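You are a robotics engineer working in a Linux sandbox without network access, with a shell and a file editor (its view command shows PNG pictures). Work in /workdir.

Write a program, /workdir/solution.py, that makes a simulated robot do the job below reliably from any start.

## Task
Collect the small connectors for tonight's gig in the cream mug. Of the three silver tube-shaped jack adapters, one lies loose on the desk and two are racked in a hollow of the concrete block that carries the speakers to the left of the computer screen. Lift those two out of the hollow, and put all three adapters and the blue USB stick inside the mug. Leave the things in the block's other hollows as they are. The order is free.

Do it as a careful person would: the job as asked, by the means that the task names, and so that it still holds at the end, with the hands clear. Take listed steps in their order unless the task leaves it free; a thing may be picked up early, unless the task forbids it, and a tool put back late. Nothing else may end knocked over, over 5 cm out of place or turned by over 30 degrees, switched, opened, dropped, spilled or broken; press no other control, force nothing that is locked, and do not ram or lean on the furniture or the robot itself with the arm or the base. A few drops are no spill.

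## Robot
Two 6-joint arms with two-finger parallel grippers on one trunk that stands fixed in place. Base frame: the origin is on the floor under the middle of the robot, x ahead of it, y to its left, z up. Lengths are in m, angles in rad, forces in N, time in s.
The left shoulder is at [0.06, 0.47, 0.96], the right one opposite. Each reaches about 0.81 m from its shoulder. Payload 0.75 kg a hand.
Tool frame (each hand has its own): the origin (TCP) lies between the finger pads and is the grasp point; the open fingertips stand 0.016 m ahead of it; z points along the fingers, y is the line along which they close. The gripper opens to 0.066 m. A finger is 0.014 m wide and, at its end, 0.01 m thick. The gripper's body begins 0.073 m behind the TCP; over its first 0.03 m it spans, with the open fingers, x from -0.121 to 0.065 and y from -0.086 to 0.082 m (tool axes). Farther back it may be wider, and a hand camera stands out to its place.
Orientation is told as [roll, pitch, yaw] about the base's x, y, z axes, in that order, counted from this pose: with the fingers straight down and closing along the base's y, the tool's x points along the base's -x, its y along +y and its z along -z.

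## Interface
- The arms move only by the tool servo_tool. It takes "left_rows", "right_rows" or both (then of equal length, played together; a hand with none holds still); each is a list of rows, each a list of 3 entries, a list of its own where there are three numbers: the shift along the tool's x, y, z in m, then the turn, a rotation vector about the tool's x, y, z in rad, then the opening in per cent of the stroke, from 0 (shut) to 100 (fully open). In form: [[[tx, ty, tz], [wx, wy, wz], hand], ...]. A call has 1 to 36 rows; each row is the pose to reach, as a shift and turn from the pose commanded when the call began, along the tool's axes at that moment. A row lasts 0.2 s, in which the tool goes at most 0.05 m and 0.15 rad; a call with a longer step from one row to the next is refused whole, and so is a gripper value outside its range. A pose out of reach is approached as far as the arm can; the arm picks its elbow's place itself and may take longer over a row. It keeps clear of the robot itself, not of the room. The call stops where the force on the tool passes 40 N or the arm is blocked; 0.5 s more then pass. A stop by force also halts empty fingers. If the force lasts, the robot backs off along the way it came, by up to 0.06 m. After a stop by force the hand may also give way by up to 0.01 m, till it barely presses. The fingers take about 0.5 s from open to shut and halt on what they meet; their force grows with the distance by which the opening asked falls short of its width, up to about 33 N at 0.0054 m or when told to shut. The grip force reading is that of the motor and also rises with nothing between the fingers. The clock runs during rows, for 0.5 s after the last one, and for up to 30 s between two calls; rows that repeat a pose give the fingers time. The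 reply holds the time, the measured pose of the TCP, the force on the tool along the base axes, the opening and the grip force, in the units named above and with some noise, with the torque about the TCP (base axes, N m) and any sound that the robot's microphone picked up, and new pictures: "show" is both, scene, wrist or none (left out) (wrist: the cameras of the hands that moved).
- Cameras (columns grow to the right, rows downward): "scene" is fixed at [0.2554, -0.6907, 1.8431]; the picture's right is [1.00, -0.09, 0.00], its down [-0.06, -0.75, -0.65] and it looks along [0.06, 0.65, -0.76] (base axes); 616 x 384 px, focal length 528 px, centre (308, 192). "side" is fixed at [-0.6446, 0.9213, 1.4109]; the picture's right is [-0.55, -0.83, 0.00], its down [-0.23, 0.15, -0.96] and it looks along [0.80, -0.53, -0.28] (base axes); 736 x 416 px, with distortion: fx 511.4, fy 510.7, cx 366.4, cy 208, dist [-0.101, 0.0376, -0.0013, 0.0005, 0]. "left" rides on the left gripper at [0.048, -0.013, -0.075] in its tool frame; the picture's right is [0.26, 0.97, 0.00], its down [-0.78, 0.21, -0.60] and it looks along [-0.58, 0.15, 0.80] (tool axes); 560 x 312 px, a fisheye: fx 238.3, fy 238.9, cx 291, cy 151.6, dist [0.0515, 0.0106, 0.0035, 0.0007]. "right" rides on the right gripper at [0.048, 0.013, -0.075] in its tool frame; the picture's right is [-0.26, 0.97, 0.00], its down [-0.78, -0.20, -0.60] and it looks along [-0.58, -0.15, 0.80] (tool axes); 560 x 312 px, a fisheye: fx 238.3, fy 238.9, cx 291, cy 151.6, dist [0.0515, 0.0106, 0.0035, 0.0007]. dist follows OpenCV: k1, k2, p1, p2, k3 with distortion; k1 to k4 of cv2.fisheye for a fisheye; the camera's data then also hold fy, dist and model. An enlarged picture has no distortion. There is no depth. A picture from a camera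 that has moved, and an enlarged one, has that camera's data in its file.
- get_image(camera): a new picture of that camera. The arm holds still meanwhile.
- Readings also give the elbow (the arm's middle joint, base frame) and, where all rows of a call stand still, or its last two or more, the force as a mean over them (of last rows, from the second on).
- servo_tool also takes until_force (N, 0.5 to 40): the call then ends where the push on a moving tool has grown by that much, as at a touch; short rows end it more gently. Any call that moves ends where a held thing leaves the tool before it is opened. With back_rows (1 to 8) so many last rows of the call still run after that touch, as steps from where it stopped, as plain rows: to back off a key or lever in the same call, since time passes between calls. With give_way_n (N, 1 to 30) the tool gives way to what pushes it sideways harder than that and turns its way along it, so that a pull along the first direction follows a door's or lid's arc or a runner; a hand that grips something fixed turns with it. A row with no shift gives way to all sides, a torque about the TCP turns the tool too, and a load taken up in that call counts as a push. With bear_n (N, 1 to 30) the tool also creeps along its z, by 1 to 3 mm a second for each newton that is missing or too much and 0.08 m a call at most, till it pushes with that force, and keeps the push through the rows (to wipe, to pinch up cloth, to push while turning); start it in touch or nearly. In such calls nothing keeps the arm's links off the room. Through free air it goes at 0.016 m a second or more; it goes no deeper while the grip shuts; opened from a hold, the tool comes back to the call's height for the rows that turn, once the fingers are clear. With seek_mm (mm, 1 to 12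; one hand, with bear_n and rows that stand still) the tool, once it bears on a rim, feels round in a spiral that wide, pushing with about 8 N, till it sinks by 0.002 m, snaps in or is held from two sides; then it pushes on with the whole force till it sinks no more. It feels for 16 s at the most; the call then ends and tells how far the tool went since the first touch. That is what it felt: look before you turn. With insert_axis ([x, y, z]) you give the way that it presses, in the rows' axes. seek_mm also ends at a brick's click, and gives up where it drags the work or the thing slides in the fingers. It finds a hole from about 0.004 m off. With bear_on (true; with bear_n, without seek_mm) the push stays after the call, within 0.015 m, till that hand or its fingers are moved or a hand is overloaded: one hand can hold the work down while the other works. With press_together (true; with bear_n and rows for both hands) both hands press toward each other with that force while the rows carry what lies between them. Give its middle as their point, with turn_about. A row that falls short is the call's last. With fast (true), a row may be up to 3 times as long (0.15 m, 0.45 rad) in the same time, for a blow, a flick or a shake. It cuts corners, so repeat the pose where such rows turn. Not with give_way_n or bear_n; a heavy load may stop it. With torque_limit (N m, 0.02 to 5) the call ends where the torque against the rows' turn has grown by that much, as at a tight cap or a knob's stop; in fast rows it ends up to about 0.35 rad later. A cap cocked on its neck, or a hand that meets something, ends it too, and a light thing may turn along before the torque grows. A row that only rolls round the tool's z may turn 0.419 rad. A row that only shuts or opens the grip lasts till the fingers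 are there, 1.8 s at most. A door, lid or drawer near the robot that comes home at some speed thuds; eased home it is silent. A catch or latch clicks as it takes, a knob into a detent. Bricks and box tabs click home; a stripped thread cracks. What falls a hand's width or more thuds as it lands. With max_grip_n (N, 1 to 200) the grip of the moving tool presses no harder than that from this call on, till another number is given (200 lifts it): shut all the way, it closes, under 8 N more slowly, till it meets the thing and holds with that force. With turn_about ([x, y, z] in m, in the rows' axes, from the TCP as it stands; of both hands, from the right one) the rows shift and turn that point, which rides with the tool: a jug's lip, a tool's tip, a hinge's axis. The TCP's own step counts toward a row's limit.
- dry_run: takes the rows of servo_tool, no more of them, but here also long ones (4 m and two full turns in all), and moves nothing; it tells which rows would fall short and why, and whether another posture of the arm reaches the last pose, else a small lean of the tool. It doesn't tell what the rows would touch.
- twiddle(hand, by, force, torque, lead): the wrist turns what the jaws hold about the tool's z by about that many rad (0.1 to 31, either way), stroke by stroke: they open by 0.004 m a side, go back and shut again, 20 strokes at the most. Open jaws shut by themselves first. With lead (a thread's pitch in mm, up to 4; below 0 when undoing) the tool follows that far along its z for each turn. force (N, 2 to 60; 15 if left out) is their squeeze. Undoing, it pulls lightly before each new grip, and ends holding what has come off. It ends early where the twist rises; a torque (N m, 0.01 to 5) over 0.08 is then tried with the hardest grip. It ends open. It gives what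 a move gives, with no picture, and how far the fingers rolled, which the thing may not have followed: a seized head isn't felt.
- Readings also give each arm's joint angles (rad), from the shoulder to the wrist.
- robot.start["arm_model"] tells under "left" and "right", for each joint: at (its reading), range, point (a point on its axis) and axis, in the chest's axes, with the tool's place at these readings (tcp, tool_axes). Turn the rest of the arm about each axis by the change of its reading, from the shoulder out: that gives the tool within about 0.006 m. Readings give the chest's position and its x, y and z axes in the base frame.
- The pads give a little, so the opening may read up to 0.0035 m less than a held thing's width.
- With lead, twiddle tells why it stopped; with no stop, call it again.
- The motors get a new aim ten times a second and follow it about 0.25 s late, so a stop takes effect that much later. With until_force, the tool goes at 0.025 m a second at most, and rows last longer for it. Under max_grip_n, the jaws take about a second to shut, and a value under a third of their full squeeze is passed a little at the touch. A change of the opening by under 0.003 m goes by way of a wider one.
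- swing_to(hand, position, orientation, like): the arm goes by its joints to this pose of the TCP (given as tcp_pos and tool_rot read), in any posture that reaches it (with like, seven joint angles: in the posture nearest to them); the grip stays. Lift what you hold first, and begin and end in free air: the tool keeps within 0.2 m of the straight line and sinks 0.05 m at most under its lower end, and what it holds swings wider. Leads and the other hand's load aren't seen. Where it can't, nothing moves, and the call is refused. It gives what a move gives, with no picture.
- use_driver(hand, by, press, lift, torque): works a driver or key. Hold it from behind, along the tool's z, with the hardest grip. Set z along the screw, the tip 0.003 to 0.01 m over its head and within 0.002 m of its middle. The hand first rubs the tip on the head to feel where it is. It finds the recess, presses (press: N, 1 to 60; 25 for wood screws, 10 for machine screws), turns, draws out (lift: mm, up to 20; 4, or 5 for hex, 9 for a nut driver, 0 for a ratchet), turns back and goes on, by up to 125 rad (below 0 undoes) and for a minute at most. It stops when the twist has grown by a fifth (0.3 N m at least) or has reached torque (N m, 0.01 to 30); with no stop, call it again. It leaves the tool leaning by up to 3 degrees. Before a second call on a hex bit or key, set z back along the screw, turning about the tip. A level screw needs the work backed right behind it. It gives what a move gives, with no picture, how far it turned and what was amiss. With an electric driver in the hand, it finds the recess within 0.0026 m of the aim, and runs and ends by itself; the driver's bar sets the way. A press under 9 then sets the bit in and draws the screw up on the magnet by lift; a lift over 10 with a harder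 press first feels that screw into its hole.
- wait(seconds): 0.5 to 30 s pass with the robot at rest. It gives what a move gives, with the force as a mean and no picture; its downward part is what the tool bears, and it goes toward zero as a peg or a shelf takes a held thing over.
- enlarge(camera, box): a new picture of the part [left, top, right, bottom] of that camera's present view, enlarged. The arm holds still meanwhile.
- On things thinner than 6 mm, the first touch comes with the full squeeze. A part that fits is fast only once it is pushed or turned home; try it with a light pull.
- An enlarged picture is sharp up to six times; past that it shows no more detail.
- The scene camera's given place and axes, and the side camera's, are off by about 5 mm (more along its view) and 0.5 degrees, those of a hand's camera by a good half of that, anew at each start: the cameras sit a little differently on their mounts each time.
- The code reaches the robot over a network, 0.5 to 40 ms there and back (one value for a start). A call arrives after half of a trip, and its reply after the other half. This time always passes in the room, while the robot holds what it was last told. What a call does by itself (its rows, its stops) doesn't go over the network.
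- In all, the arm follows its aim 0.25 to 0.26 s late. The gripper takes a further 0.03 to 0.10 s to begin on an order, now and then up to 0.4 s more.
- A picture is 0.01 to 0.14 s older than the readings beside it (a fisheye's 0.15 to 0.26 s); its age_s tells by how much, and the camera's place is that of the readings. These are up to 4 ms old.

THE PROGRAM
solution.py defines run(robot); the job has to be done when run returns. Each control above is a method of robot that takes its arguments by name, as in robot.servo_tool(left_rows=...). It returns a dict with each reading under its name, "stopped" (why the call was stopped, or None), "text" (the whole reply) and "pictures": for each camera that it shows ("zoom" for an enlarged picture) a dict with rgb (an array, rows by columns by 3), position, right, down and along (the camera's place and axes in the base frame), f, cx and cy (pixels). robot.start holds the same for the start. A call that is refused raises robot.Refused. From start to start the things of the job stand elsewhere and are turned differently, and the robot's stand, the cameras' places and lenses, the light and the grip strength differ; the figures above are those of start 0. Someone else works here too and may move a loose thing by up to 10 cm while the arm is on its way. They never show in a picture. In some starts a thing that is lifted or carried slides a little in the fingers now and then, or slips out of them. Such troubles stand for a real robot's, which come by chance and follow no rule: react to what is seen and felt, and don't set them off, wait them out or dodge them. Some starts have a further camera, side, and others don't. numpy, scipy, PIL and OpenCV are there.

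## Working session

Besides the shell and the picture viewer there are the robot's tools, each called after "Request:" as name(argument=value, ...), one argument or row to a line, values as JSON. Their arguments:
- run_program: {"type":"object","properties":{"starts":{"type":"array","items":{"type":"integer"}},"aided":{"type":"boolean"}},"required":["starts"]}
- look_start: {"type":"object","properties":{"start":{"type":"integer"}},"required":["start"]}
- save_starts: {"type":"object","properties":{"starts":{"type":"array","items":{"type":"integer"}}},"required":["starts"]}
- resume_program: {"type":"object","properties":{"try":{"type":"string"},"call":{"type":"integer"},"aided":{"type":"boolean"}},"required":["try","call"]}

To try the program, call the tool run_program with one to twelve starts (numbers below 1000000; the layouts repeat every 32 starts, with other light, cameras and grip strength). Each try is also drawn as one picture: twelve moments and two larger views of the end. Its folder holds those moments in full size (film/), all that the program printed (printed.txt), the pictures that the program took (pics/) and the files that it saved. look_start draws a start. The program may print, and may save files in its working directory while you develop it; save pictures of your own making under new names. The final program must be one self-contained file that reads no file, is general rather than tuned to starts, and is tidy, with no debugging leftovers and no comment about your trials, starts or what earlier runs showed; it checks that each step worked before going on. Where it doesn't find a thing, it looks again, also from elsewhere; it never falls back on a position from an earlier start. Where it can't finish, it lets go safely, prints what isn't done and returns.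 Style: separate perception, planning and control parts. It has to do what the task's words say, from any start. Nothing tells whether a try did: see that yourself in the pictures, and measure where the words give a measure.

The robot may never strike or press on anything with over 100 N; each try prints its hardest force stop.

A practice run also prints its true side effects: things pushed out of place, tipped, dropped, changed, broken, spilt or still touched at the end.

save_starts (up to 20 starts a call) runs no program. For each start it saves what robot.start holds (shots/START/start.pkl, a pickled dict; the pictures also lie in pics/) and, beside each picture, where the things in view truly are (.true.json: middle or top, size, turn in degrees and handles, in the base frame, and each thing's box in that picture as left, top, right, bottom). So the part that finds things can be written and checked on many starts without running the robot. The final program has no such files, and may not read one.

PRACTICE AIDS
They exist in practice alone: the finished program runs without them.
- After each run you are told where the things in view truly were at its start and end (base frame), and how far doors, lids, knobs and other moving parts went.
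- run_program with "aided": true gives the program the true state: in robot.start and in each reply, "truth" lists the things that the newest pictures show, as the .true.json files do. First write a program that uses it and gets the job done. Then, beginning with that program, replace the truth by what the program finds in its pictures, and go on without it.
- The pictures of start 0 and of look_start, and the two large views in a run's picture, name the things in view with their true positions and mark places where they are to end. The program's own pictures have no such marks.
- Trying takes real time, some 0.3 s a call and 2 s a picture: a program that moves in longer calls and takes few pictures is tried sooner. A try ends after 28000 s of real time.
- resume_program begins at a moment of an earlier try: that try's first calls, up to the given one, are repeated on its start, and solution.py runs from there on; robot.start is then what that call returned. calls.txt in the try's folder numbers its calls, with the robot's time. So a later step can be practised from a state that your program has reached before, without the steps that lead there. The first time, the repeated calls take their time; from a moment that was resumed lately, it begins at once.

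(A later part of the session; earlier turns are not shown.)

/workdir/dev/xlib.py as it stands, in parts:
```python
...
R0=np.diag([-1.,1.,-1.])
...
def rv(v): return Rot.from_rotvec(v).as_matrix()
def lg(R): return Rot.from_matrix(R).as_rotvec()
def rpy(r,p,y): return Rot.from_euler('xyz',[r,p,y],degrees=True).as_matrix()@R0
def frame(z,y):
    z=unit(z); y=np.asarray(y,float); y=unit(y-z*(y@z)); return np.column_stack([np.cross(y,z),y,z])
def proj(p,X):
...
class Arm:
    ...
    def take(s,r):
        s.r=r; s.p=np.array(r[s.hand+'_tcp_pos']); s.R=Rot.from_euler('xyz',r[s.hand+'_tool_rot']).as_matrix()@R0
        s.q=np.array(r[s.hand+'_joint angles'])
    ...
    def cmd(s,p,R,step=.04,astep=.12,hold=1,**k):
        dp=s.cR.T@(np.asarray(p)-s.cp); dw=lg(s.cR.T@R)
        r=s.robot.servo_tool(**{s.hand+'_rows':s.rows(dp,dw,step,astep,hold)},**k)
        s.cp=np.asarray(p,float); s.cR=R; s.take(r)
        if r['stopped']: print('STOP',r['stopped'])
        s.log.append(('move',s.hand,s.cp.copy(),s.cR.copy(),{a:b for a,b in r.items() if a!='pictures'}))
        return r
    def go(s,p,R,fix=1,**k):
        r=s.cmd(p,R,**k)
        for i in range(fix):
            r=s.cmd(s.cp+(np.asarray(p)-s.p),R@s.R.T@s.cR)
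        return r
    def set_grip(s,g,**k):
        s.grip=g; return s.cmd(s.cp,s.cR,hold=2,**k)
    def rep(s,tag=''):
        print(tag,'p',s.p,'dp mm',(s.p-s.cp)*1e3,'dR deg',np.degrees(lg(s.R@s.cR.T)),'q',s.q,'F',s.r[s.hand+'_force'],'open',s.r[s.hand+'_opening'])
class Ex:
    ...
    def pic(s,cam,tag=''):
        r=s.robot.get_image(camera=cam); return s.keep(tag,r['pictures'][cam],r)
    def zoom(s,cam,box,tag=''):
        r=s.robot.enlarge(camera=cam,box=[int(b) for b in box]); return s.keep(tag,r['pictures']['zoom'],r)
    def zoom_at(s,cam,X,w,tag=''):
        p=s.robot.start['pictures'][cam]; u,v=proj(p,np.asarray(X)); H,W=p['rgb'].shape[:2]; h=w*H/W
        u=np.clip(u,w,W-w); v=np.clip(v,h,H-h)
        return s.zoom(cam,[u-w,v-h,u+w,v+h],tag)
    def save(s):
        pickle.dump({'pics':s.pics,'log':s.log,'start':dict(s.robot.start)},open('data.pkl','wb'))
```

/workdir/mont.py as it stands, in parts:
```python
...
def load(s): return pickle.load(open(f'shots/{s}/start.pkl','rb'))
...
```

View /workdir/tmp/z.png

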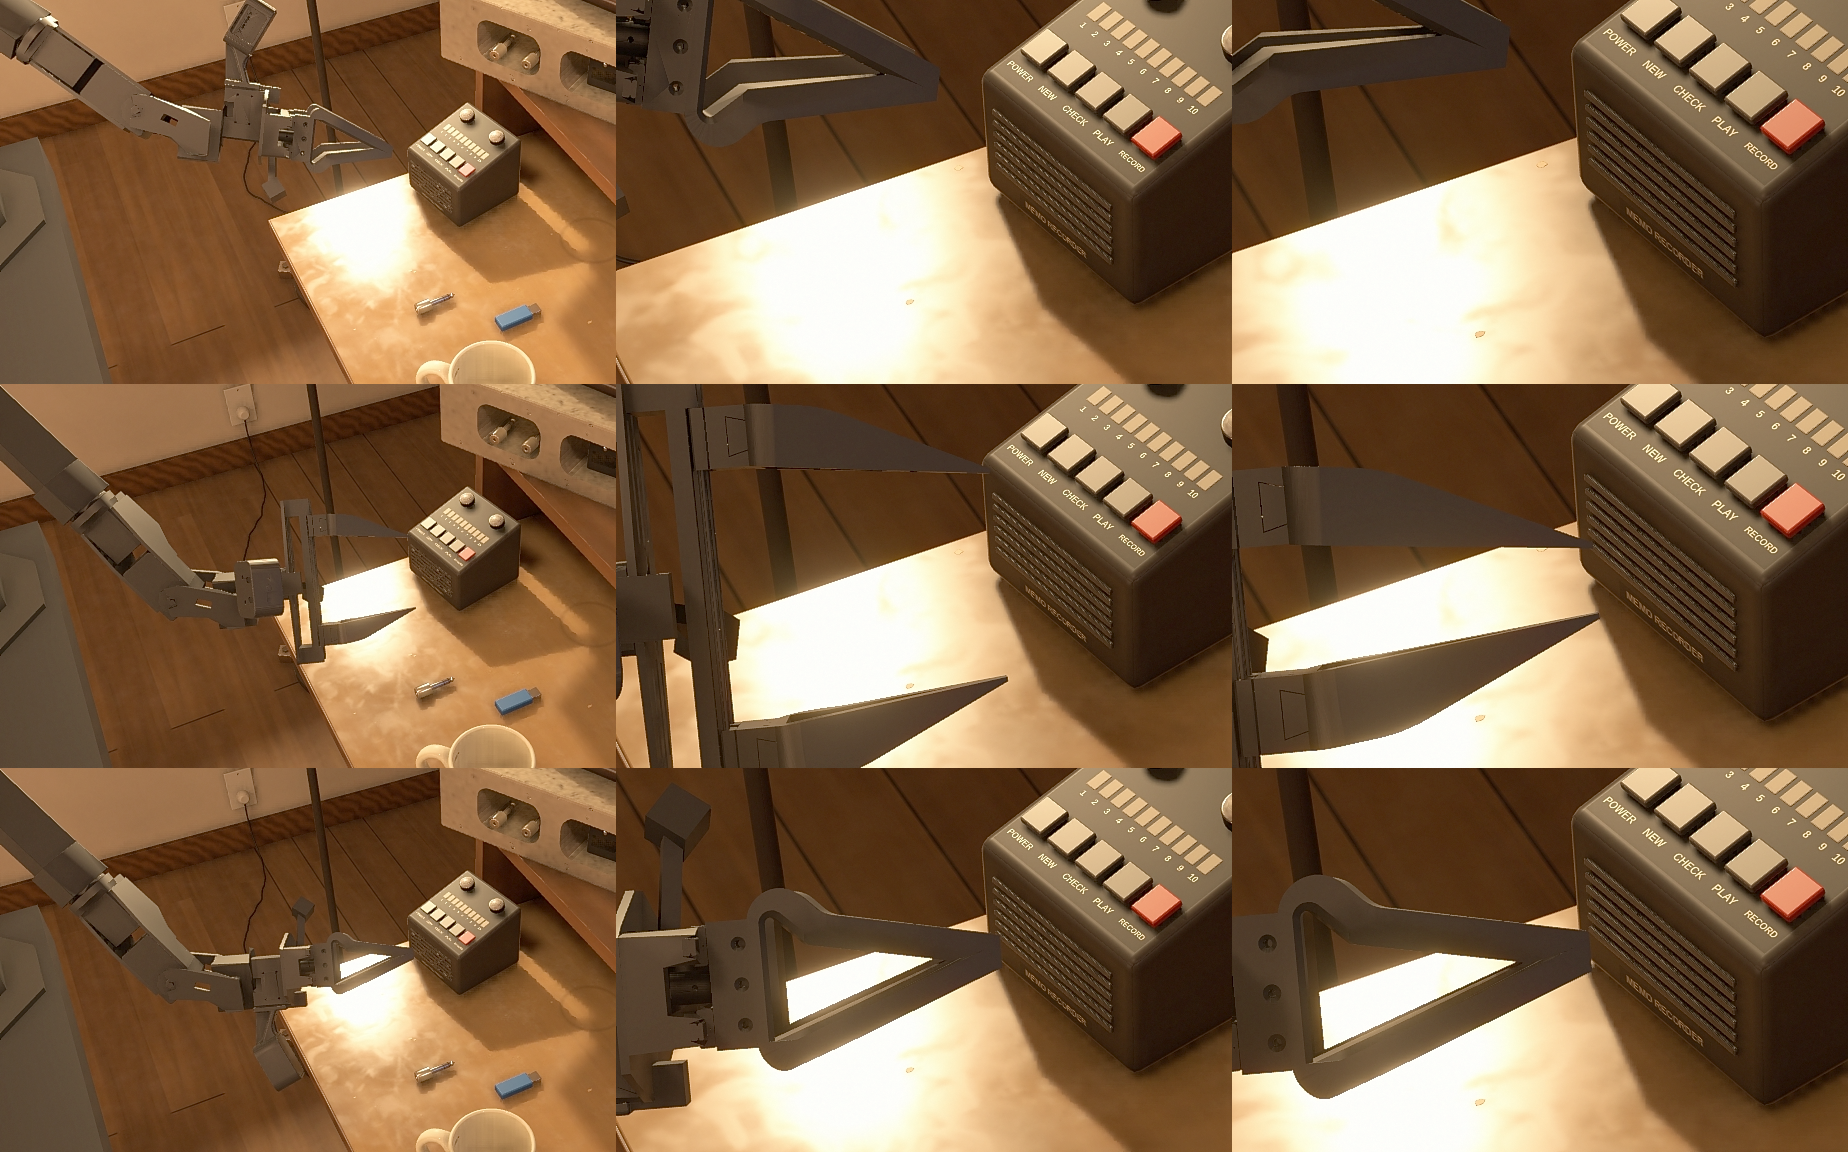

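```bash
cd /workdir; cat >> dev/xlib.py <<'E'
SH=np.array([.06,.47,.96]); UA=np.array([.0596,.3]); FA=.3; TL=.1997
LIM=np.array([[-3.054,3.054],[-1.815,1.222],[.035,3.107],[-3.054,3.054],[-1.833,2.199],[-3.054,3.054]])
def Rz(a): return rv([0,0,a])
def Ry(a): return rv([0,a,0])
def fk(q):
    if len(q)==7: q=np.delete(q,2)
    A=Rz(-q[0])@Ry(q[1]); B=A@Ry(q[2]); R=B@Rz(-q[3])@Ry(q[4])@Rz(-q[5])
    return SH+A@[UA[0],0,UA[1]]+B@[0,0,FA]+R[:,2]*TL,R
def ik(p,R):
    W=np.asarray(p)-R[:,2]*TL-SH; az=np.arctan2(W[1],W[0]); r=np.hypot(W[0],W[1]); d=np.hypot(r,W[2]); l1=np.hypot(*UA)
    c=(d*d-l1*l1-FA*FA)/(2*l1*FA)
    if abs(c)>1: return []
    bend=np.arccos(c); off=np.arctan2(UA[0],UA[1])
    a1=np.arctan2(r,W[2])-np.arctan2(FA*np.sin(bend),l1+FA*np.cos(bend))
    j2=a1-off; j4=bend+off
    M=(Rz(az)@Ry(j2+j4)).T@R; out=[]
    for sg in (1,-1):
        b=sg*np.arccos(np.clip(M[2,2],-1,1)); a=np.arctan2(sg*M[1,2],sg*M[0,2]); g=np.arctan2(sg*M[2,1],-sg*M[2,0])
        out.append(np.array([-az,j2,j4,-a,b,-g]))
    return out
E
cat > tmp/t.py <<'E'
exec(open('dev/xlib.py').read())
d=pickle.load(open('runs/004_start6/data.pkl','rb'))
for l in d['log'][1:12:3]:
    r=l[4]; p,R=fk(np.array(r['left_joint angles'])); Rr=Rot.from_euler('xyz',r['left_tool_rot']).as_matrix()@R0
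    print((p-r['left_tcp_pos'])*1e3,np.degrees(lg(R@Rr.T)))
for off in ((0,-.05),(0,0),(.1,0),(.15,.1),(.1,.35)):
  print('off',off)
  for th in (0,15,30):
    t=np.radians(th); a=np.radians(29); z=[np.cos(a)*np.cos(t),np.sin(a)*np.cos(t),-np.sin(t)]
    P=np.array([.614+off[0],.25+off[1],1.0])-.026*np.array([np.cos(a),np.sin(a),0])
    for sg in (1,-1):
        R=frame(z,sg*np.array([-np.sin(a),np.cos(a),0]))
        print('  ',th,'camdown' if R[2,0]<0 else 'camup  ',[np.round(q,2) for q in ik(P,R)])
E
python3 tmp/t.py
```

```text
[-0.1461 -0.311   0.0833] [ 0.0228  0.0548 -0.1599]
[-0.0594 -0.1861  0.5376] [-0.0332 -0.034  -0.0629]
[ 0.0505  0.1606 -0.6549] [0.161  0.021  0.0073]
[-0.0759 -0.008  -0.3391] [ 0.0049  0.0083 -0.0731]
off (0, -0.05)
   0 camdown [array([ 0.82,  0.77,  1.26, -1.68,  1.35,  2.04]), array([ 0.82,  0.77,  1.26,  1.46, -1.35, -1.1 ])]
   0 camup   [array([ 0.82,  0.77,  1.26, -1.68,  1.35, -1.1 ]), array([ 0.82,  0.77,  1.26,  1.46, -1.35,  2.04])]
   15 camdown [array([ 0.8 ,  0.7 ,  1.21, -1.4 ,  1.24,  1.84]), array([ 0.8 ,  0.7 ,  1.21,  1.74, -1.24, -1.3 ])]
   15 camup   [array([ 0.8 ,  0.7 ,  1.21, -1.4 ,  1.24, -1.3 ]), array([ 0.8 ,  0.7 ,  1.21,  1.74, -1.24,  1.84])]
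   30 camdown [array([ 0.77,  0.67,  1.09, -1.08,  1.22,  1.6 ]), array([ 0.77,  0.67,  1.09,  2.06, -1.22, -1.55])]
   30 camup   [array([ 0.77,  0.67,  1.09, -1.08,  1.22, -1.55]), array([ 0.77,  0.67,  1.09,  2.06, -1.22,  1.6 ])]
off (0, 0)
   0 camdown [array([ 0.75,  0.66,  1.47, -1.74,  1.3 ,  2.16]), array([ 0.75,  0.66,  1.47,  1.4 , -1.3 , -0.99])]
   0 camup   [array([ 0.75,  0.66,  1.47, -1.74,  1.3 , -0.99]), array([ 0.75,  0.66,  1.47,  1.4 , -1.3 ,  2.16])]
   15 camdown [array([ 0.73,  0.58,  1.42, -1.46,  1.17,  1.94]), array([ 0.73,  0.58,  1.42,  1.68, -1.17, -1.21])]
   15 camup   [array([ 0.73,  0.58,  1.42, -1.46,  1.17, -1.21]), array([ 0.73,  0.58,  1.42,  1.68, -1.17,  1.94])]
   30 camdown [array([ 0.69,  0.55,  1.31, -1.12,  1.11,  1.65]), array([ 0.69,  0.55,  1.31,  2.02, -1.11, -1.49])]
   30 camup   [array([ 0.69,  0.55,  1.31, -1.12,  1.11, -1.49]), array([ 0.69,  0.55,  1.31,  2.02, -1.11,  1.65])]
off (0.1, 0)
   0 camdown [array([ 0.62,  0.94,  0.94, -1.71,  1.15,  1.91]), array([ 0.62,  0.94,  0.94,  1.43, -1.15, -1.24])]
   0 camup   [array([ 0.62,  0.94,  0.94, -1.71,  1.15, -1.24]), array([ 0.62,  0.94,  0.94,  1.43, -1.15,  1.91])]
   15 camdown [array([ 0.61,  0.89,  0.85, -1.36,  1.09,  1.63]), array([ 0.61,  0.89,  0.85,  1.78, -1.09, -1.51])]
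   15 camup   [array([ 0.61,  0.89,  0.85, -1.36,  1.09, -1.51]), array([ 0.61,  0.89,  0.85,  1.78, -1.09,  1.63])]
   30 camdown [array([ 0.58,  0.92,  0.63, -0.99,  1.17,  1.3 ]), array([ 0.58,  0.92,  0.63,  2.16, -1.17, -1.84])]
   30 camup   [array([ 0.58,  0.92,  0.63, -0.99,  1.17, -1.84]), array([ 0.58,  0.92,  0.63,  2.16, -1.17,  1.3 ])]
off (0.15, 0.1)
   0 camdown [array([ 0.43,  0.9 ,  1.  , -1.81,  0.97,  1.98]), array([ 0.43,  0.9 ,  1.  ,  1.33, -0.97, -1.16])]
   0 camup   [array([ 0.43,  0.9 ,  1.  , -1.81,  0.97, -1.16]), array([ 0.43,  0.9 ,  1.  ,  1.33, -0.97,  1.98])]
   15 camdown [array([ 0.42,  0.86,  0.91, -1.39,  0.9 ,  1.62]), array([ 0.42,  0.86,  0.91,  1.75, -0.9 , -1.52])]
   15 camup   [array([ 0.42,  0.86,  0.91, -1.39,  0.9 , -1.52]), array([ 0.42,  0.86,  0.91,  1.75, -0.9 ,  1.62])]
   30 camdown [array([ 0.39,  0.9 ,  0.66, -0.93,  1.  ,  1.19]), array([ 0.39,  0.9 ,  0.66,  2.21, -1.  , -1.96])]
   30 camup   [array([ 0.39,  0.9 ,  0.66, -0.93,  1.  , -1.96]), array([ 0.39,  0.9 ,  0.66,  2.21, -1.  ,  1.19])]
off (0.1, 0.35)
   0 camdown [array([-0.05,  0.58,  1.62, -2.44,  0.76,  2.6 ]), array([-0.05,  0.58,  1.62,  0.7 , -0.76, -0.55])]
   0 camup   [array([-0.05,  0.58,  1.62, -2.44,  0.76, -0.55]), array([-0.05,  0.58,  1.62,  0.7 , -0.76,  2.6 ])]
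   15 camdown [array([-0.05,  0.51,  1.55, -1.97,  0.48,  2.14]), array([-0.05,  0.51,  1.55,  1.17, -0.48, -1.  ])]
   15 camup   [array([-0.05,  0.51,  1.55, -1.97,  0.48, -1.  ]), array([-0.05,  0.51,  1.55,  1.17, -0.48,  2.14])]
   30 camdown [array([-0.07,  0.5 ,  1.39, -1.02,  0.45,  1.2 ]), array([-0.07,  0.5 ,  1.39,  2.13, -0.45, -1.94])]
   30 camup   [array([-0.07,  0.5 ,  1.39, -1.02,  0.45, -1.94]), array([-0.07,  0.5 ,  1.39,  2.13, -0.45,  1.2 ])]
```

```bash
cd /workdir; cat >> dev/xlib.py <<'E'
def jmove(A,p,R,fix=1,branch=0):
    q0=ik(A.cp,A.cR); q=np.delete(A.q,2); q0=min(q0,key=lambda a:np.abs(a-q).sum()) if q0 else q
    q1=ik(p,R)[branch]
    for n in range(1,200):
        ps=[fk(q0+(q1-q0)*i/n) for i in range(n+1)]
        if all(np.linalg.norm(a[0]-b[0])<.04 and np.linalg.norm(lg(a[1].T@b[1]))<.13 for a,b in zip(ps,ps[1:])): break
    ps=ps[1:]+[ps[-1]]
    while ps:
        part,ps=ps[:18],ps[18:]
        rows=[[list(A.cR.T@(a-A.cp)),list(lg(A.cR.T@b)),A.grip] for a,b in part]
        r=A.robot.servo_tool(**{A.hand+'_rows':rows}); A.cp,A.cR=part[-1]; A.take(r)
        if r['stopped'] or 'out of reach' in r['text']: print('STOP',r['text'])
    for i in range(fix): A.cmd(A.cp+(np.asarray(p)-A.p),R@A.R.T@A.cR)
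def things(r,name): return [t for t in r['truth'] if t['name']==name]
def rack_frame(th,az=28):
    t=np.radians(th); a=np.radians(az)
    return frame([np.cos(a)*np.cos(t),np.sin(a)*np.cos(t),-np.sin(t)],[-np.sin(a),np.cos(a),0])
E
cat > dev/e2.py <<'E'
def run(robot):
    e=Ex(robot); L=e.L
    e.Rt.go([.25,-.55,1.15],rpy(0,0,0),fix=0)
    ad=np.array([t['centre'] for t in things(robot.start,'jack adapter') if t['centre'][2]>.9])
    C=ad.mean(0); n=np.array([np.cos(.49),np.sin(.49),0]); M=C-.024*n
    for cam in ('scene','side'):
        e.zoom_at(cam,M,55,cam+'hollow'); e.zoom_at(cam,M+[.05,-.1,0],130,cam+'block')
    R=rack_frame(20)
    for d,up in ((.2,.08),(.12,.04),(.06,.02),(.04,.012)):
        P=M-n*d+[0,0,up]
        jmove(L,P,R,fix=2); L.rep(d); print('  err',(L.p-P)*1e3,np.degrees(lg(L.R@R.T)))
        robot.wait(seconds=.5)
        p=e.pic('left',f'view{d}')
        u,v=proj(p,M); w=130 if d<.1 else 100
        u=np.clip(u,w,560-w); v=np.clip(v,w*.557,312-w*.557)
        e.zoom('left',[u-w,v-w*.557,u+w,v+w*.557],f'zoom{d}')
    r=robot.get_image(camera='scene')
    for t in r['truth']:
        if 'size' in t: print(t)
    e.zoom_at('scene',M-n*.03,55,'near'); e.zoom_at('side',M-n*.03,62,'near')
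    L.set_grip(33); e.pic('left','g33'); e.zoom('left',[200,20,380,120],'g33z')
    L.set_grip(0); L.rep(); e.pic('left','g0'); e.zoom('left',[200,20,380,120],'g0z')
    for ax in (1,0,2):
        for st in (1,1,1,1,1,1,-1,-1,-1,-1,-1,-1,-1,-1,1,1):
            p0=L.p.copy(); L.cmd(L.cp-R[:,ax]*st*.0015,L.cR); print(ax,st,np.round(R.T@(L.p-p0)*1e3,1),L.r['left_force'],end=' | ')
        print()
    p0=L.p.copy()
    for i in range(3): L.take(robot.wait(seconds=3)); print('creep',(L.p-p0)*1e3,L.r['left_force'])
    e.save()
E
cat dev/xlib.py dev/e2.py > solution.py
```

```text
(no output)
```

Request:
run_program(
  starts=[19],
  aided=true,
)

```text
start 19: the program ran to its end; ended at 80 s after 90 calls; force stops 0; side effects: none; picture: runs/005_start19/film.png
truly, at the start (base frame, m): jack adapter middle [0.642, 0.283, 1.0], turned -58.0 degrees; mug middle [0.399, -0.004, 0.847], turned -4.0 degrees; jack adapter middle [0.664, 0.25, 1.0], turned -60.0 degrees; jack adapter middle [0.474, 0.13, 0.806], turned -90.0 degrees; usb stick middle [0.546, 0.07, 0.804], turned -90.0 degrees; ctrl key middle [0.44, -0.289, 0.807], slid to -0.0 (shut 0.0, open 0.002); fn key middle [0.439, -0.313, 0.807], slid to -0.0 (shut 0.0, open 0.002); shift key middle [0.458, -0.299, 0.809], slid to -0.0 (shut 0.0, open 0.002); floor lamp switch middle [0.585, 0.93, 0.991], turned to 24.0 degrees (shut 0.0, open 24.0); caps key middle [0.476, -0.295, 0.81], slid to -0.0 (shut 0.0, open 0.002); alt key middle [0.439, -0.336, 0.807], slid to -0.0 (shut 0.0, open 0.002); z key middle [0.457, -0.329, 0.809], slid to -0.0 (shut 0.0, open 0.002); tab key middle [0.494, -0.293, 0.812], slid to -0.0 (shut 0.0, open 0.002); a key middle [0.475, -0.321, 0.81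], slid to -0.0 (shut 0.0, open 0.002); tick key middle [0.512, -0.289, 0.814], slid to -0.0 (shut 0.0, open 0.002); x key middle [0.456, -0.348, 0.809], slid to -0.0 (shut 0.0, open 0.002)
truly, at the end (base frame, m): jack adapter middle [0.642, 0.283, 1.0], turned -58.0 degrees; mug middle [0.399, -0.004, 0.847], turned -4.0 degrees; jack adapter middle [0.664, 0.25, 1.0], turned -60.0 degrees; jack adapter middle [0.474, 0.13, 0.806], turned -90.0 degrees; usb stick middle [0.546, 0.07, 0.804], turned -90.0 degrees; recorder record button middle [0.572, 0.242, 0.875], slid to -0.0 (shut 0.0, open 0.002); recorder play button middle [0.568, 0.26, 0.875], slid to -0.0 (shut 0.0, open 0.002); pocket tuner middle [0.711, 0.176, 1.013], turned -59.0 degrees; recorder check button middle [0.564, 0.278, 0.875], slid to -0.0 (shut 0.0, open 0.002); recorder new button middle [0.56, 0.296, 0.875], slid to -0.0 (shut 0.0, open 0.002); recorder power button middle [0.556, 0.314, 0.875], slid to -0.0 (shut 0.0, open 0.002); portable recorder middle [0.588, 0.283, 0.848], turned -78.0 degrees; concrete block middle [0.793, 0.219, 1.018], turned -62.0 degrees; wooden wedge middle [0.751, 0.069, 1.006], turned -130.0 degrees; active speaker middle [0.838, 0.22, 1.184], turned -68.0 degrees; router input 1 button middle [0.834, 0.105, 0.832], slid to -0.0 (shut 0.0, open 0.002)
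truly, parts that move: ctrl key slides from 0 (shut) to 2 (open) mm: -0 at the start, -0 to -0 on the way, -0 at the end; fn key slides from 0 (shut) to 2 (open) mm: -0 at the start, -0 to -0 on the way, -0 at the end; shift key slides from 0 (shut) to 2 (open) mm: -0 at the start, -0 to -0 on the way, -0 at the end; floor lamp switch turns from 0 (shut) to 24 (open) degrees: 24 at the start, 24 to 24 on the way, 24 at the end; caps key slides from 0 (shut) to 2 (open) mm: -0 at the start, -0 to -0 on the way, -0 at the end; alt key slides from 0 (shut) to 2 (open) mm: -0 at the start, -0 to -0 on the way, -0 at the end; z key slides from 0 (shut) to 2 (open) mm: -0 at the start, -0 to -0 on the way, -0 at the end; tab key slides from 0 (shut) to 2 (open) mm: -0 at the start, -0 to -0 on the way, -0 at the end
.006], 'size': [0.012, 0.062, 0.025], 'yaw': -130.0, 'tilt': 0, 'foot_top_z': [0.994, 1.019]}
{'name': 'active speaker', 'centre': [0.838, 0.22, 1.184], 'size': [0.33, 0.246, 0.24], 'yaw': -68.0, 'tilt': 0, 'foot_top_z': [1.064, 1.304]}
 p [0.5988 0.2354 1.0115] dp mm [-0.0921 -0.3398 -5.5   ] dR deg [ 1.1303 -0.0059  0.1033] q [ 0.714  0.564  0.     1.354 -1.34   1.117  1.799] F [-1.0, 0.8, 1.9] open 0.0
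1 1 [ 0.1 -0.   0. ] [-7.4, 6.0, 0.1] | 1 1 [-1.5 -1.2 -0.2] [-15.4, 13.9, -0.3] | 1 1 [-0.6 -1.2 -0.1] [-14.8, 14.5, 0.2] | 1 1 [-0.  -1.4  0.7] [-15.6, 15.9, -1.1] | 1 1 [ 0.6 -1.6  0.7] [-15.4, 14.6, 0.9] | 1 1 [-0.7 -1.1 -0.9] [-16.3, 15.4, -0.5] | 1 -1 [0. 0. 0.] [-1.2, 1.1, 2.0] | 1 -1 [ 0.2  0.  -0. ] [5.3, -5.3, 3.8] | 1 -1 [3.  1.3 0.9] [7.6, -7.6, 2.9] | 1 -1 [2.2 1.  0.3] [8.8, -8.9, 1.8] | 1 -1 [1.7 1.2 1.1] [10.6, -10.1, 1.4] | 1 -1 [3.  1.4 0.7] [12.1, -11.3, 1.4] | 1 -1 [2.3 1.5 1.3] [13.6, -12.3, -0.3] | 1 -1 [2.2 1.1 0.4] [14.5, -15.1, -1.5] | 1 1 [-0.1  0.  -0. ] [3.5, -2.3, -3.7] | 1 1 [-0.4 -0.  -0.1] [-4.6, 3.8, -5.2] | 
0 1 [-0.4 -0.1 -0.3] [-5.2, 4.2, -4.8] | 0 1 [-0.7 -0.4  0. ] [-6.0, 5.3, -5.0] | 0 1 [-1.6 -0.4 -0.2] [-8.0, 5.3, -5.7] | 0 1 [-0.5 -0.   0. ] [-6.6, 5.2, -6.4] | 0 1 [-1.3  0.6  0.7] [-6.8, 4.4, -6.2] | 0 1 [-2.3 -1.1 -0.1] [-6.5, 4.6, -6.1] | 0 -1 [-0.4 -0.1  0. ] [-2.2, 1.8, -4.5] | 0 -1 [-0.3  0.   0. ] [9.3, -6.4, -1.3] | 0 -1 [ 0.   0.  -0.1] [7.8, -8.4, -0.2] | 0 -1 [-0.2  0.1 -0. ] [10.5, -8.6, 0.6] | 0 -1 [0.6 0.3 0.1] [11.6, -10.1, 1.3] | 0 -1 [ 2.1  0.6 -0.4] [12.7, -9.5, 2.1] | 0 -1 [ 0.4 -0.5 -0.7] [11.4, -8.3, 0.9] | 0 -1 [0.9 0.2 0.2] [7.8, -6.5, -0.3] | 0 1 [0. 0. 0.] [4.4, -4.0, -0.6] | 0 1 [0. 0. 0.] [1.6, -1.3, -1.3] | 
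2 1 [-0.  -0.  -0.2] [3.9, -2.4, -1.6] | 2 1 [ 0.4 -1.  -1.7] [9.1, -5.9, -0.9] | 2 1 [ 0.3 -0.2 -1. ] [8.9, -6.0, -1.6] | 2 1 [ 0.6 -0.2 -1.1] [13.0, -9.6, -1.5] | 2 1 [ 0.4  0.  -1.1] [13.1, -10.2, -0.8] | 2 1 [ 1.1 -0.4 -1.4] [13.7, -12.2, -2.6] | 2 -1 [ 0.   0.1 -0. ] [10.9, -9.2, -2.3] | 2 -1 [-0.4  0.6  0.7] [8.6, -9.2, -1.3] | 2 -1 [-0.5  0.6  0.6] [-1.8, 0.4, -3.2] | 2 -1 [-0.7  0.4  1.2] [-1.8, 0.2, -2.3] | 2 -1 [-0.4  0.5  1.1] [-6.2, 3.0, -2.8] | 2 -1 [-0.6  0.3  0.8] [-6.1, 3.7, -3.8] | 2 -1 [-1.8 -0.1  1.4] [-11.8, 8.5, -2.5] | 2 -1 [-0.5  0.2  0.7] [-11.8, 8.7, -3.3] | 2 1 [-0.2 -0.2 -0.1] [-7.8, 6.5, -1.1] | 2 1 [-0.  -0.1 -0.2] [1.0, 1.2, -0.7] | 
creep [ 0.1 -0.1  0.4] [0.3, 1.0, -1.3]
creep [ 0.  -0.3  0.6] [0.2, -0.1, -1.2]
creep [-0.1 -0.5  0.8] [0.5, 0.1, -0.4]
```

```bash
cd /workdir; head -16 runs/005_start19/printed.txt; cat > dev/sheet.py <<'E'
import pickle,cv2,numpy as np,sys
def sheet(ims,out='tmp/z.png',cols=3,size=(616,384),gamma=1.0,tags=None):
    o=[]
    for k,i in enumerate(ims):
        s=min(size[0]/i.shape[1],size[1]/i.shape[0]); j=cv2.resize(i,None,fx=s,fy=s,interpolation=cv2.INTER_CUBIC if s>1 else cv2.INTER_AREA)
        c=np.zeros((size[1],size[0],3),np.uint8); j=j[:size[1],:size[0]]; c[:j.shape[0],:j.shape[1]]=(255*(j/255.)**gamma).astype(np.uint8)
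        if tags: cv2.putText(c,str(tags[k]),(3,14),0,.5,(0,255,0),1)
        o.append(c)
    while len(o)%cols: o.append(o[0]*0)
    cv2.imwrite(out,np.vstack([np.hstack(o[i:i+cols]) for i in range(0,len(o),cols)])[:,:,::-1])
if __name__=='__main__':
    d=pickle.load(open(sys.argv[1]+'/data.pkl','rb')); P=d['pics']
    if len(sys.argv)>2: P=[P[i] for i in eval(sys.argv[2])]
    sheet([p['rgb'] for p in P],tags=[p['tag'] for p in P],gamma=.85)
E
python3 dev/sheet.py runs/005_start19 "[0,2,3,4,5,6,8,9,10,11,12,13]"
```

```text
0.2 p [0.4559 0.1591 1.0749] dp mm [ -0.8723  -2.5394 -16.2   ] dR deg [ 2.7417  0.6163 -0.1951] q [ 1.049  0.389  0.     1.424 -1.243  1.456  1.778] F [-3.6, 4.1, -4.4] open 0.0662
  err [ 0.5426 -1.9798 -5.1   ] [ 0.6064  0.0992 -0.3142]
0.12 p [0.5264 0.1982 1.0321] dp mm [ 0.2678 -1.8896 -7.6   ] dR deg [ 1.4891  0.1186 -0.0236] q [ 0.874  0.457  0.     1.461 -1.297  1.262  1.819] F [5.5, -8.6, 2.1] open 0.0662
  err [ 0.4559 -0.5299 -7.9   ] [ 0.6803  0.5778 -0.6516]
0.06 p [0.5804 0.2262 1.018 ] dp mm [ -0.7521   0.0977 -11.3   ] dR deg [1.698  0.6131 0.0808] q [ 0.752  0.532  0.     1.384 -1.328  1.155  1.801] F [-7.7, 4.8, -0.8] open 0.0662
  err [ 1.516  -0.7674 -2.    ] [ 0.1629  0.1971 -0.1386]
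0.04 p [0.5983 0.2345 1.0121] dp mm [-0.5921 -1.2398 -4.9   ] dR deg [ 0.9751 -0.0891  0.1351] q [ 0.714  0.562  0.     1.354 -1.34   1.117  1.801] F [-0.4, -3.1, 1.4] open 0.0662
  err [ 1.7693 -1.8799  0.1   ] [-0.2342 -0.1436 -0.1632]
{'name': 'jack adapter', 'centre': [0.642, 0.283, 1.0], 'size': [0.013, 0.011, 0.048], 'yaw': -58.0, 'tilt': 90, 'foot_top_z': [0.994, 1.005]}
{'name': 'mug', 'centre': [0.399, -0.004, 0.847], 'size': [0.116, 0.078, 0.095], 'yaw': -4.0, 'tilt': 0, 'foot_top_z': [0.8, 0.895], 'handles': [[0.452, -0.008, 0.855]]}
{'name': 'jack adapter', 'centre': [0.664, 0.25, 1.0], 'size': [0.013, 0.011, 0.048], 'yaw': -60.0, 'tilt': 90, 'foot_top_z': [0.994, 1.005]}
{'name': 'jack adapter', 'centre': [0.474, 0.13, 0.806], 'size': [0.013, 0.011, 0.048], 'yaw': -90.0, 'tilt': 90, 'foot_top_z': [0.8, 0.811]}
{'name': 'usb stick', 'centre': [0.546, 0.07, 0.804], 'size': [0.018, 0.009, 0.052], 'yaw': -90.0, 'tilt': 90, 'foot_top_z': [0.8, 0.809]}
{'name': 'pocket tuner', 'centre': [0.711, 0.176, 1.013], 'size': [0.04, 0.036, 0.038], 'yaw': -59.0, 'tilt': 0, 'foot_top_z': [0.994, 1.032]}
{'name': 'portable recorder', 'centre': [0.588, 0.283, 0.848], 'size': [0.104, 0.1, 0.096], 'yaw': -78.0, 'tilt': 0, 'foot_top_z': [0.8, 0.896]}
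{'name': 'concrete block', 'centre': [0.793, 0.219, 1.018], 'size': [0.397, 0.26, 0.092], 'yaw': -62.0, 'tilt': 0, 'foot_top_z': [0.972, 1.064]}
```

View /workdir/tmp/z.png

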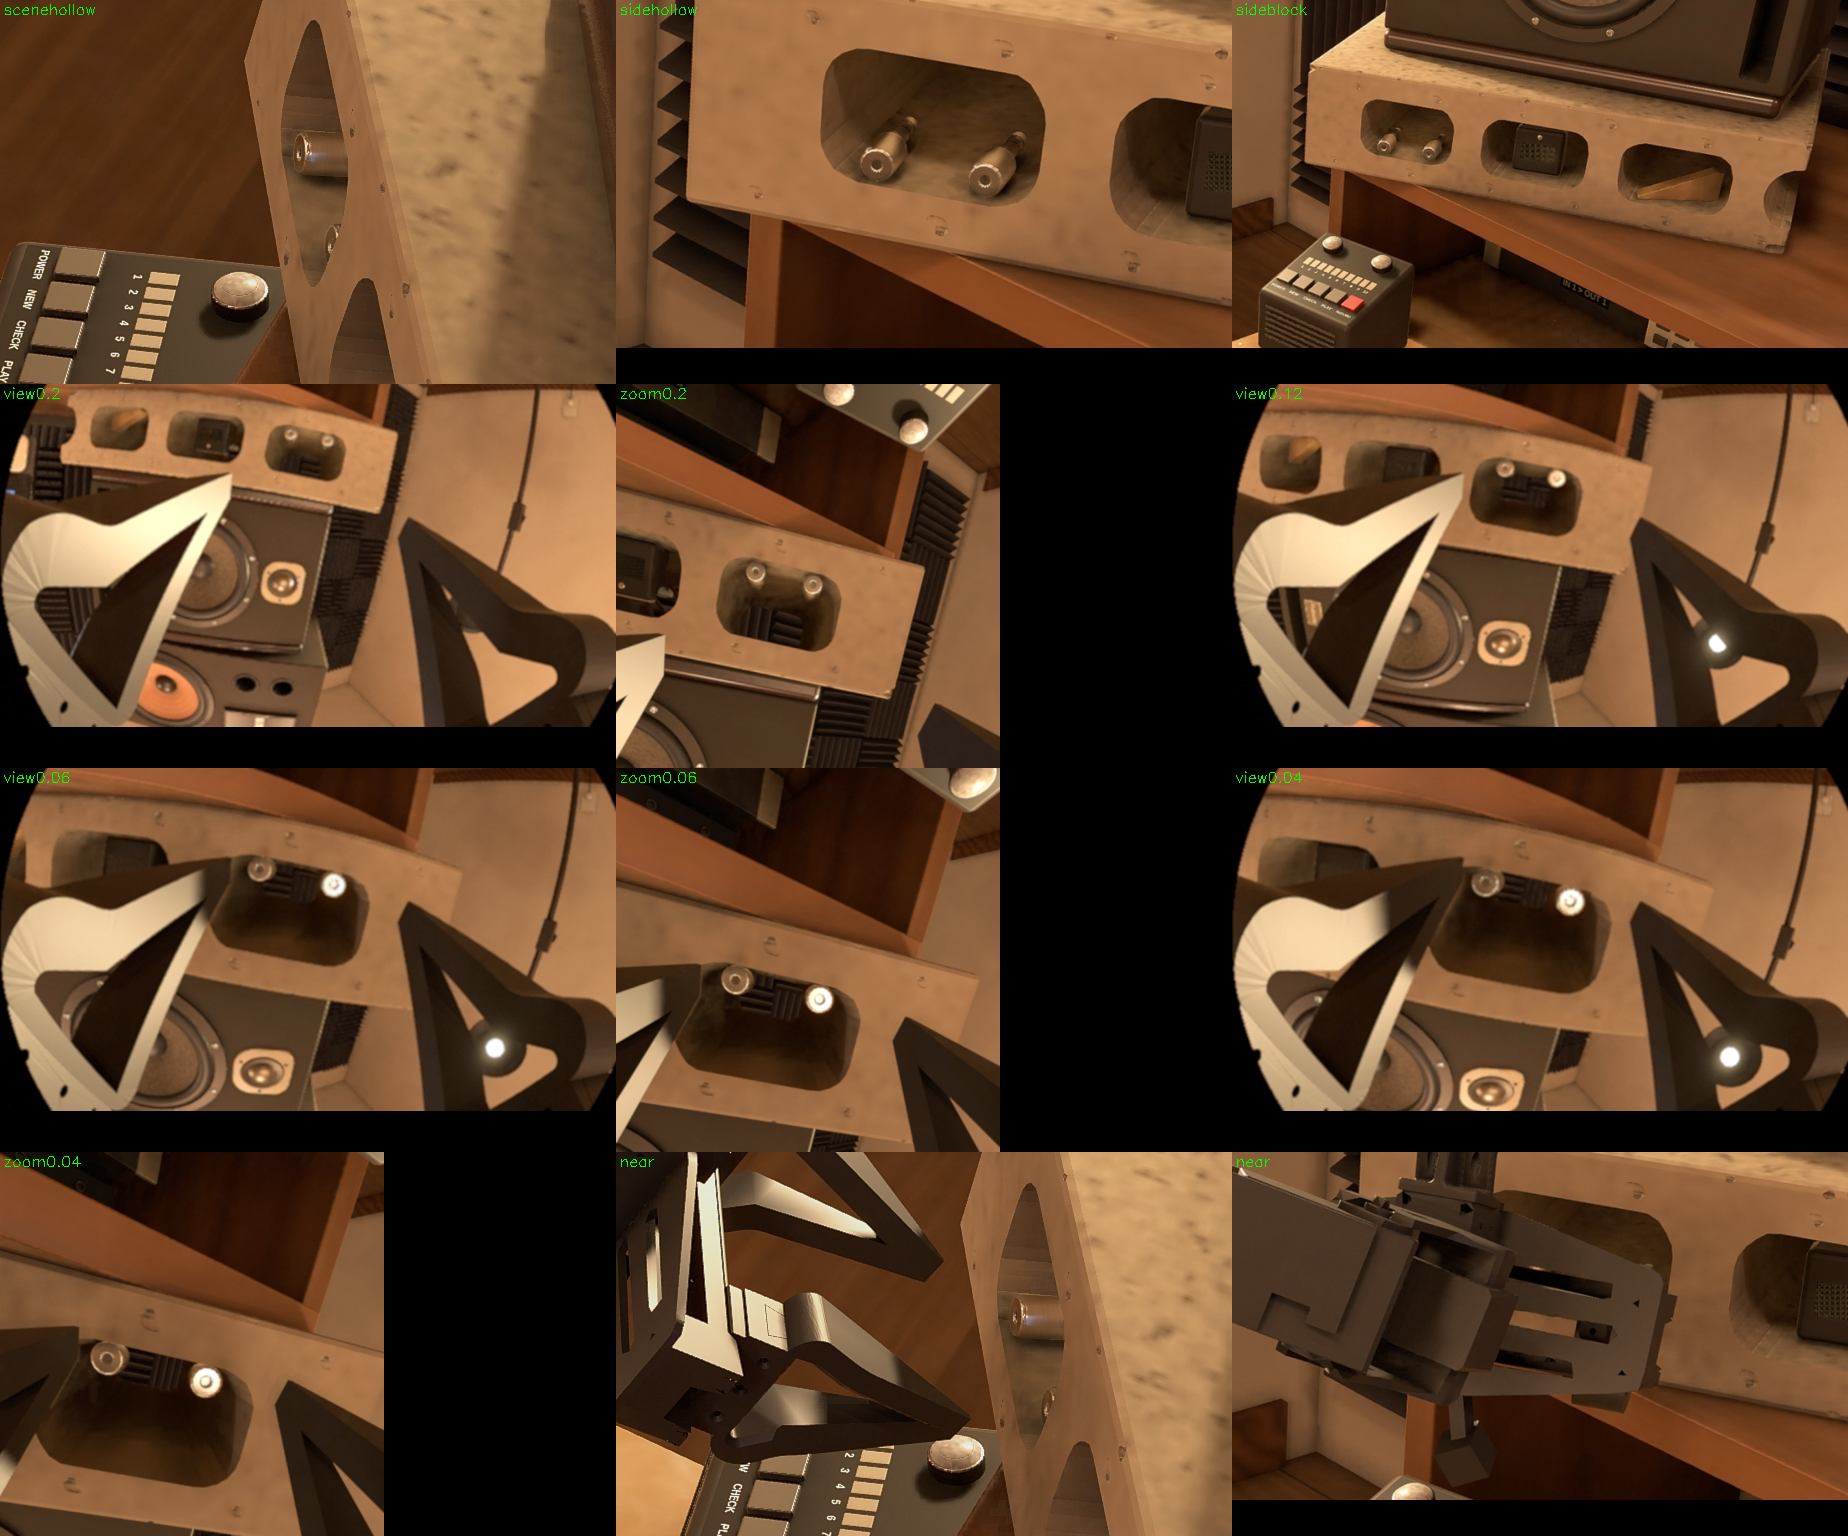

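```bash
cd /workdir; cat > tmp/t.py <<'E'
exec(open('dev/xlib.py').read())
import json
d=pickle.load(open('runs/005_start19/data.pkl','rb'))
def rect(p,O,U,V,us,vs):
    uu,vv=np.meshgrid(us,vs); X=O+uu[...,None]*U+vv[...,None]*V
    m=proj(p,X.reshape(-1,3)).reshape(*uu.shape,2).astype(np.float32)
    return cv2.remap(p['rgb'],m[...,0],m[...,1],cv2.INTER_CUBIC)
def ld(f):
    p=json.load(open(f+'.json')); p={k:(np.array(v) if isinstance(v,list) else v) for k,v in p.items()}; p['rgb']=cv2.imread(f+'.png')[:,:,::-1].copy(); return p
a=np.radians(28); n=np.array([np.cos(a),np.sin(a),0]); U=np.array([np.sin(a),-np.cos(a),0]); V=np.array([0,0,1.])
out=[]
for p,dx in ((d['pics'][3],.05),(ld('runs/003_start6/pics/002_zoom'),.1)):
    O=np.array([.743+dx,.219,1.018])-.13*n
    us=np.arange(-.22,.22,.00025); vs=np.arange(.06,-.06,-.00025)
    im=rect(p,O,U,V,us,vs).copy()
    for u in np.arange(-.2,.21,.02): x=int(round((u+.22)/.00025)); cv2.line(im,(x,0),(x,12),(0,255,0)); cv2.putText(im,f'{u*1e3:.0f}',(x-10,25),0,.4,(0,255,0))
    out.append(im)
cv2.imwrite('tmp/z.png',np.vstack(out)[:,:,::-1])
for p in d['pics'][4:12]: print(p['tag'],p['rgb'].shape,p['f'],p['cx'],p['cy'],p['along'],p['right'],p.get('model'),p['age_s'])
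E
python3 tmp/t.py
```

```text
view0.2 (312, 560, 3) 238.3 291.0 151.6 [0.7727 0.573  0.273 ] [-0.5251  0.8187 -0.2324] fisheye 0.216
zoom0.2 (560, 560, 3) 558.9 270.4 540.2 [0.7727 0.5731 0.273 ] [-0.5251  0.8187 -0.2324] None 0.203
view0.12 (312, 560, 3) 238.3 291.0 151.6 [0.7778 0.5687 0.2674] [-0.5236  0.8218 -0.2248] fisheye 0.187
zoom0.12 (560, 560, 3) 572.2 286.0 504.4 [0.7778 0.5687 0.2674] [-0.5236  0.8218 -0.2248] None 0.207
view0.06 (312, 560, 3) 238.3 291.0 151.6 [0.7715 0.5773 0.2674] [-0.5283  0.8155 -0.2366] fisheye 0.192
zoom0.06 (560, 560, 3) 423.4 274.6 418.9 [0.7714 0.5773 0.2674] [-0.5283  0.8155 -0.2366] None 0.212
view0.04 (312, 560, 3) 238.3 291.0 151.6 [0.7704 0.5787 0.2677] [-0.5266  0.8142 -0.2448] fisheye 0.187
zoom0.04 (560, 560, 3) 432.3 269.5 390.0 [0.7704 0.5787 0.2677] [-0.5266  0.8142 -0.2448] None 0.197
```

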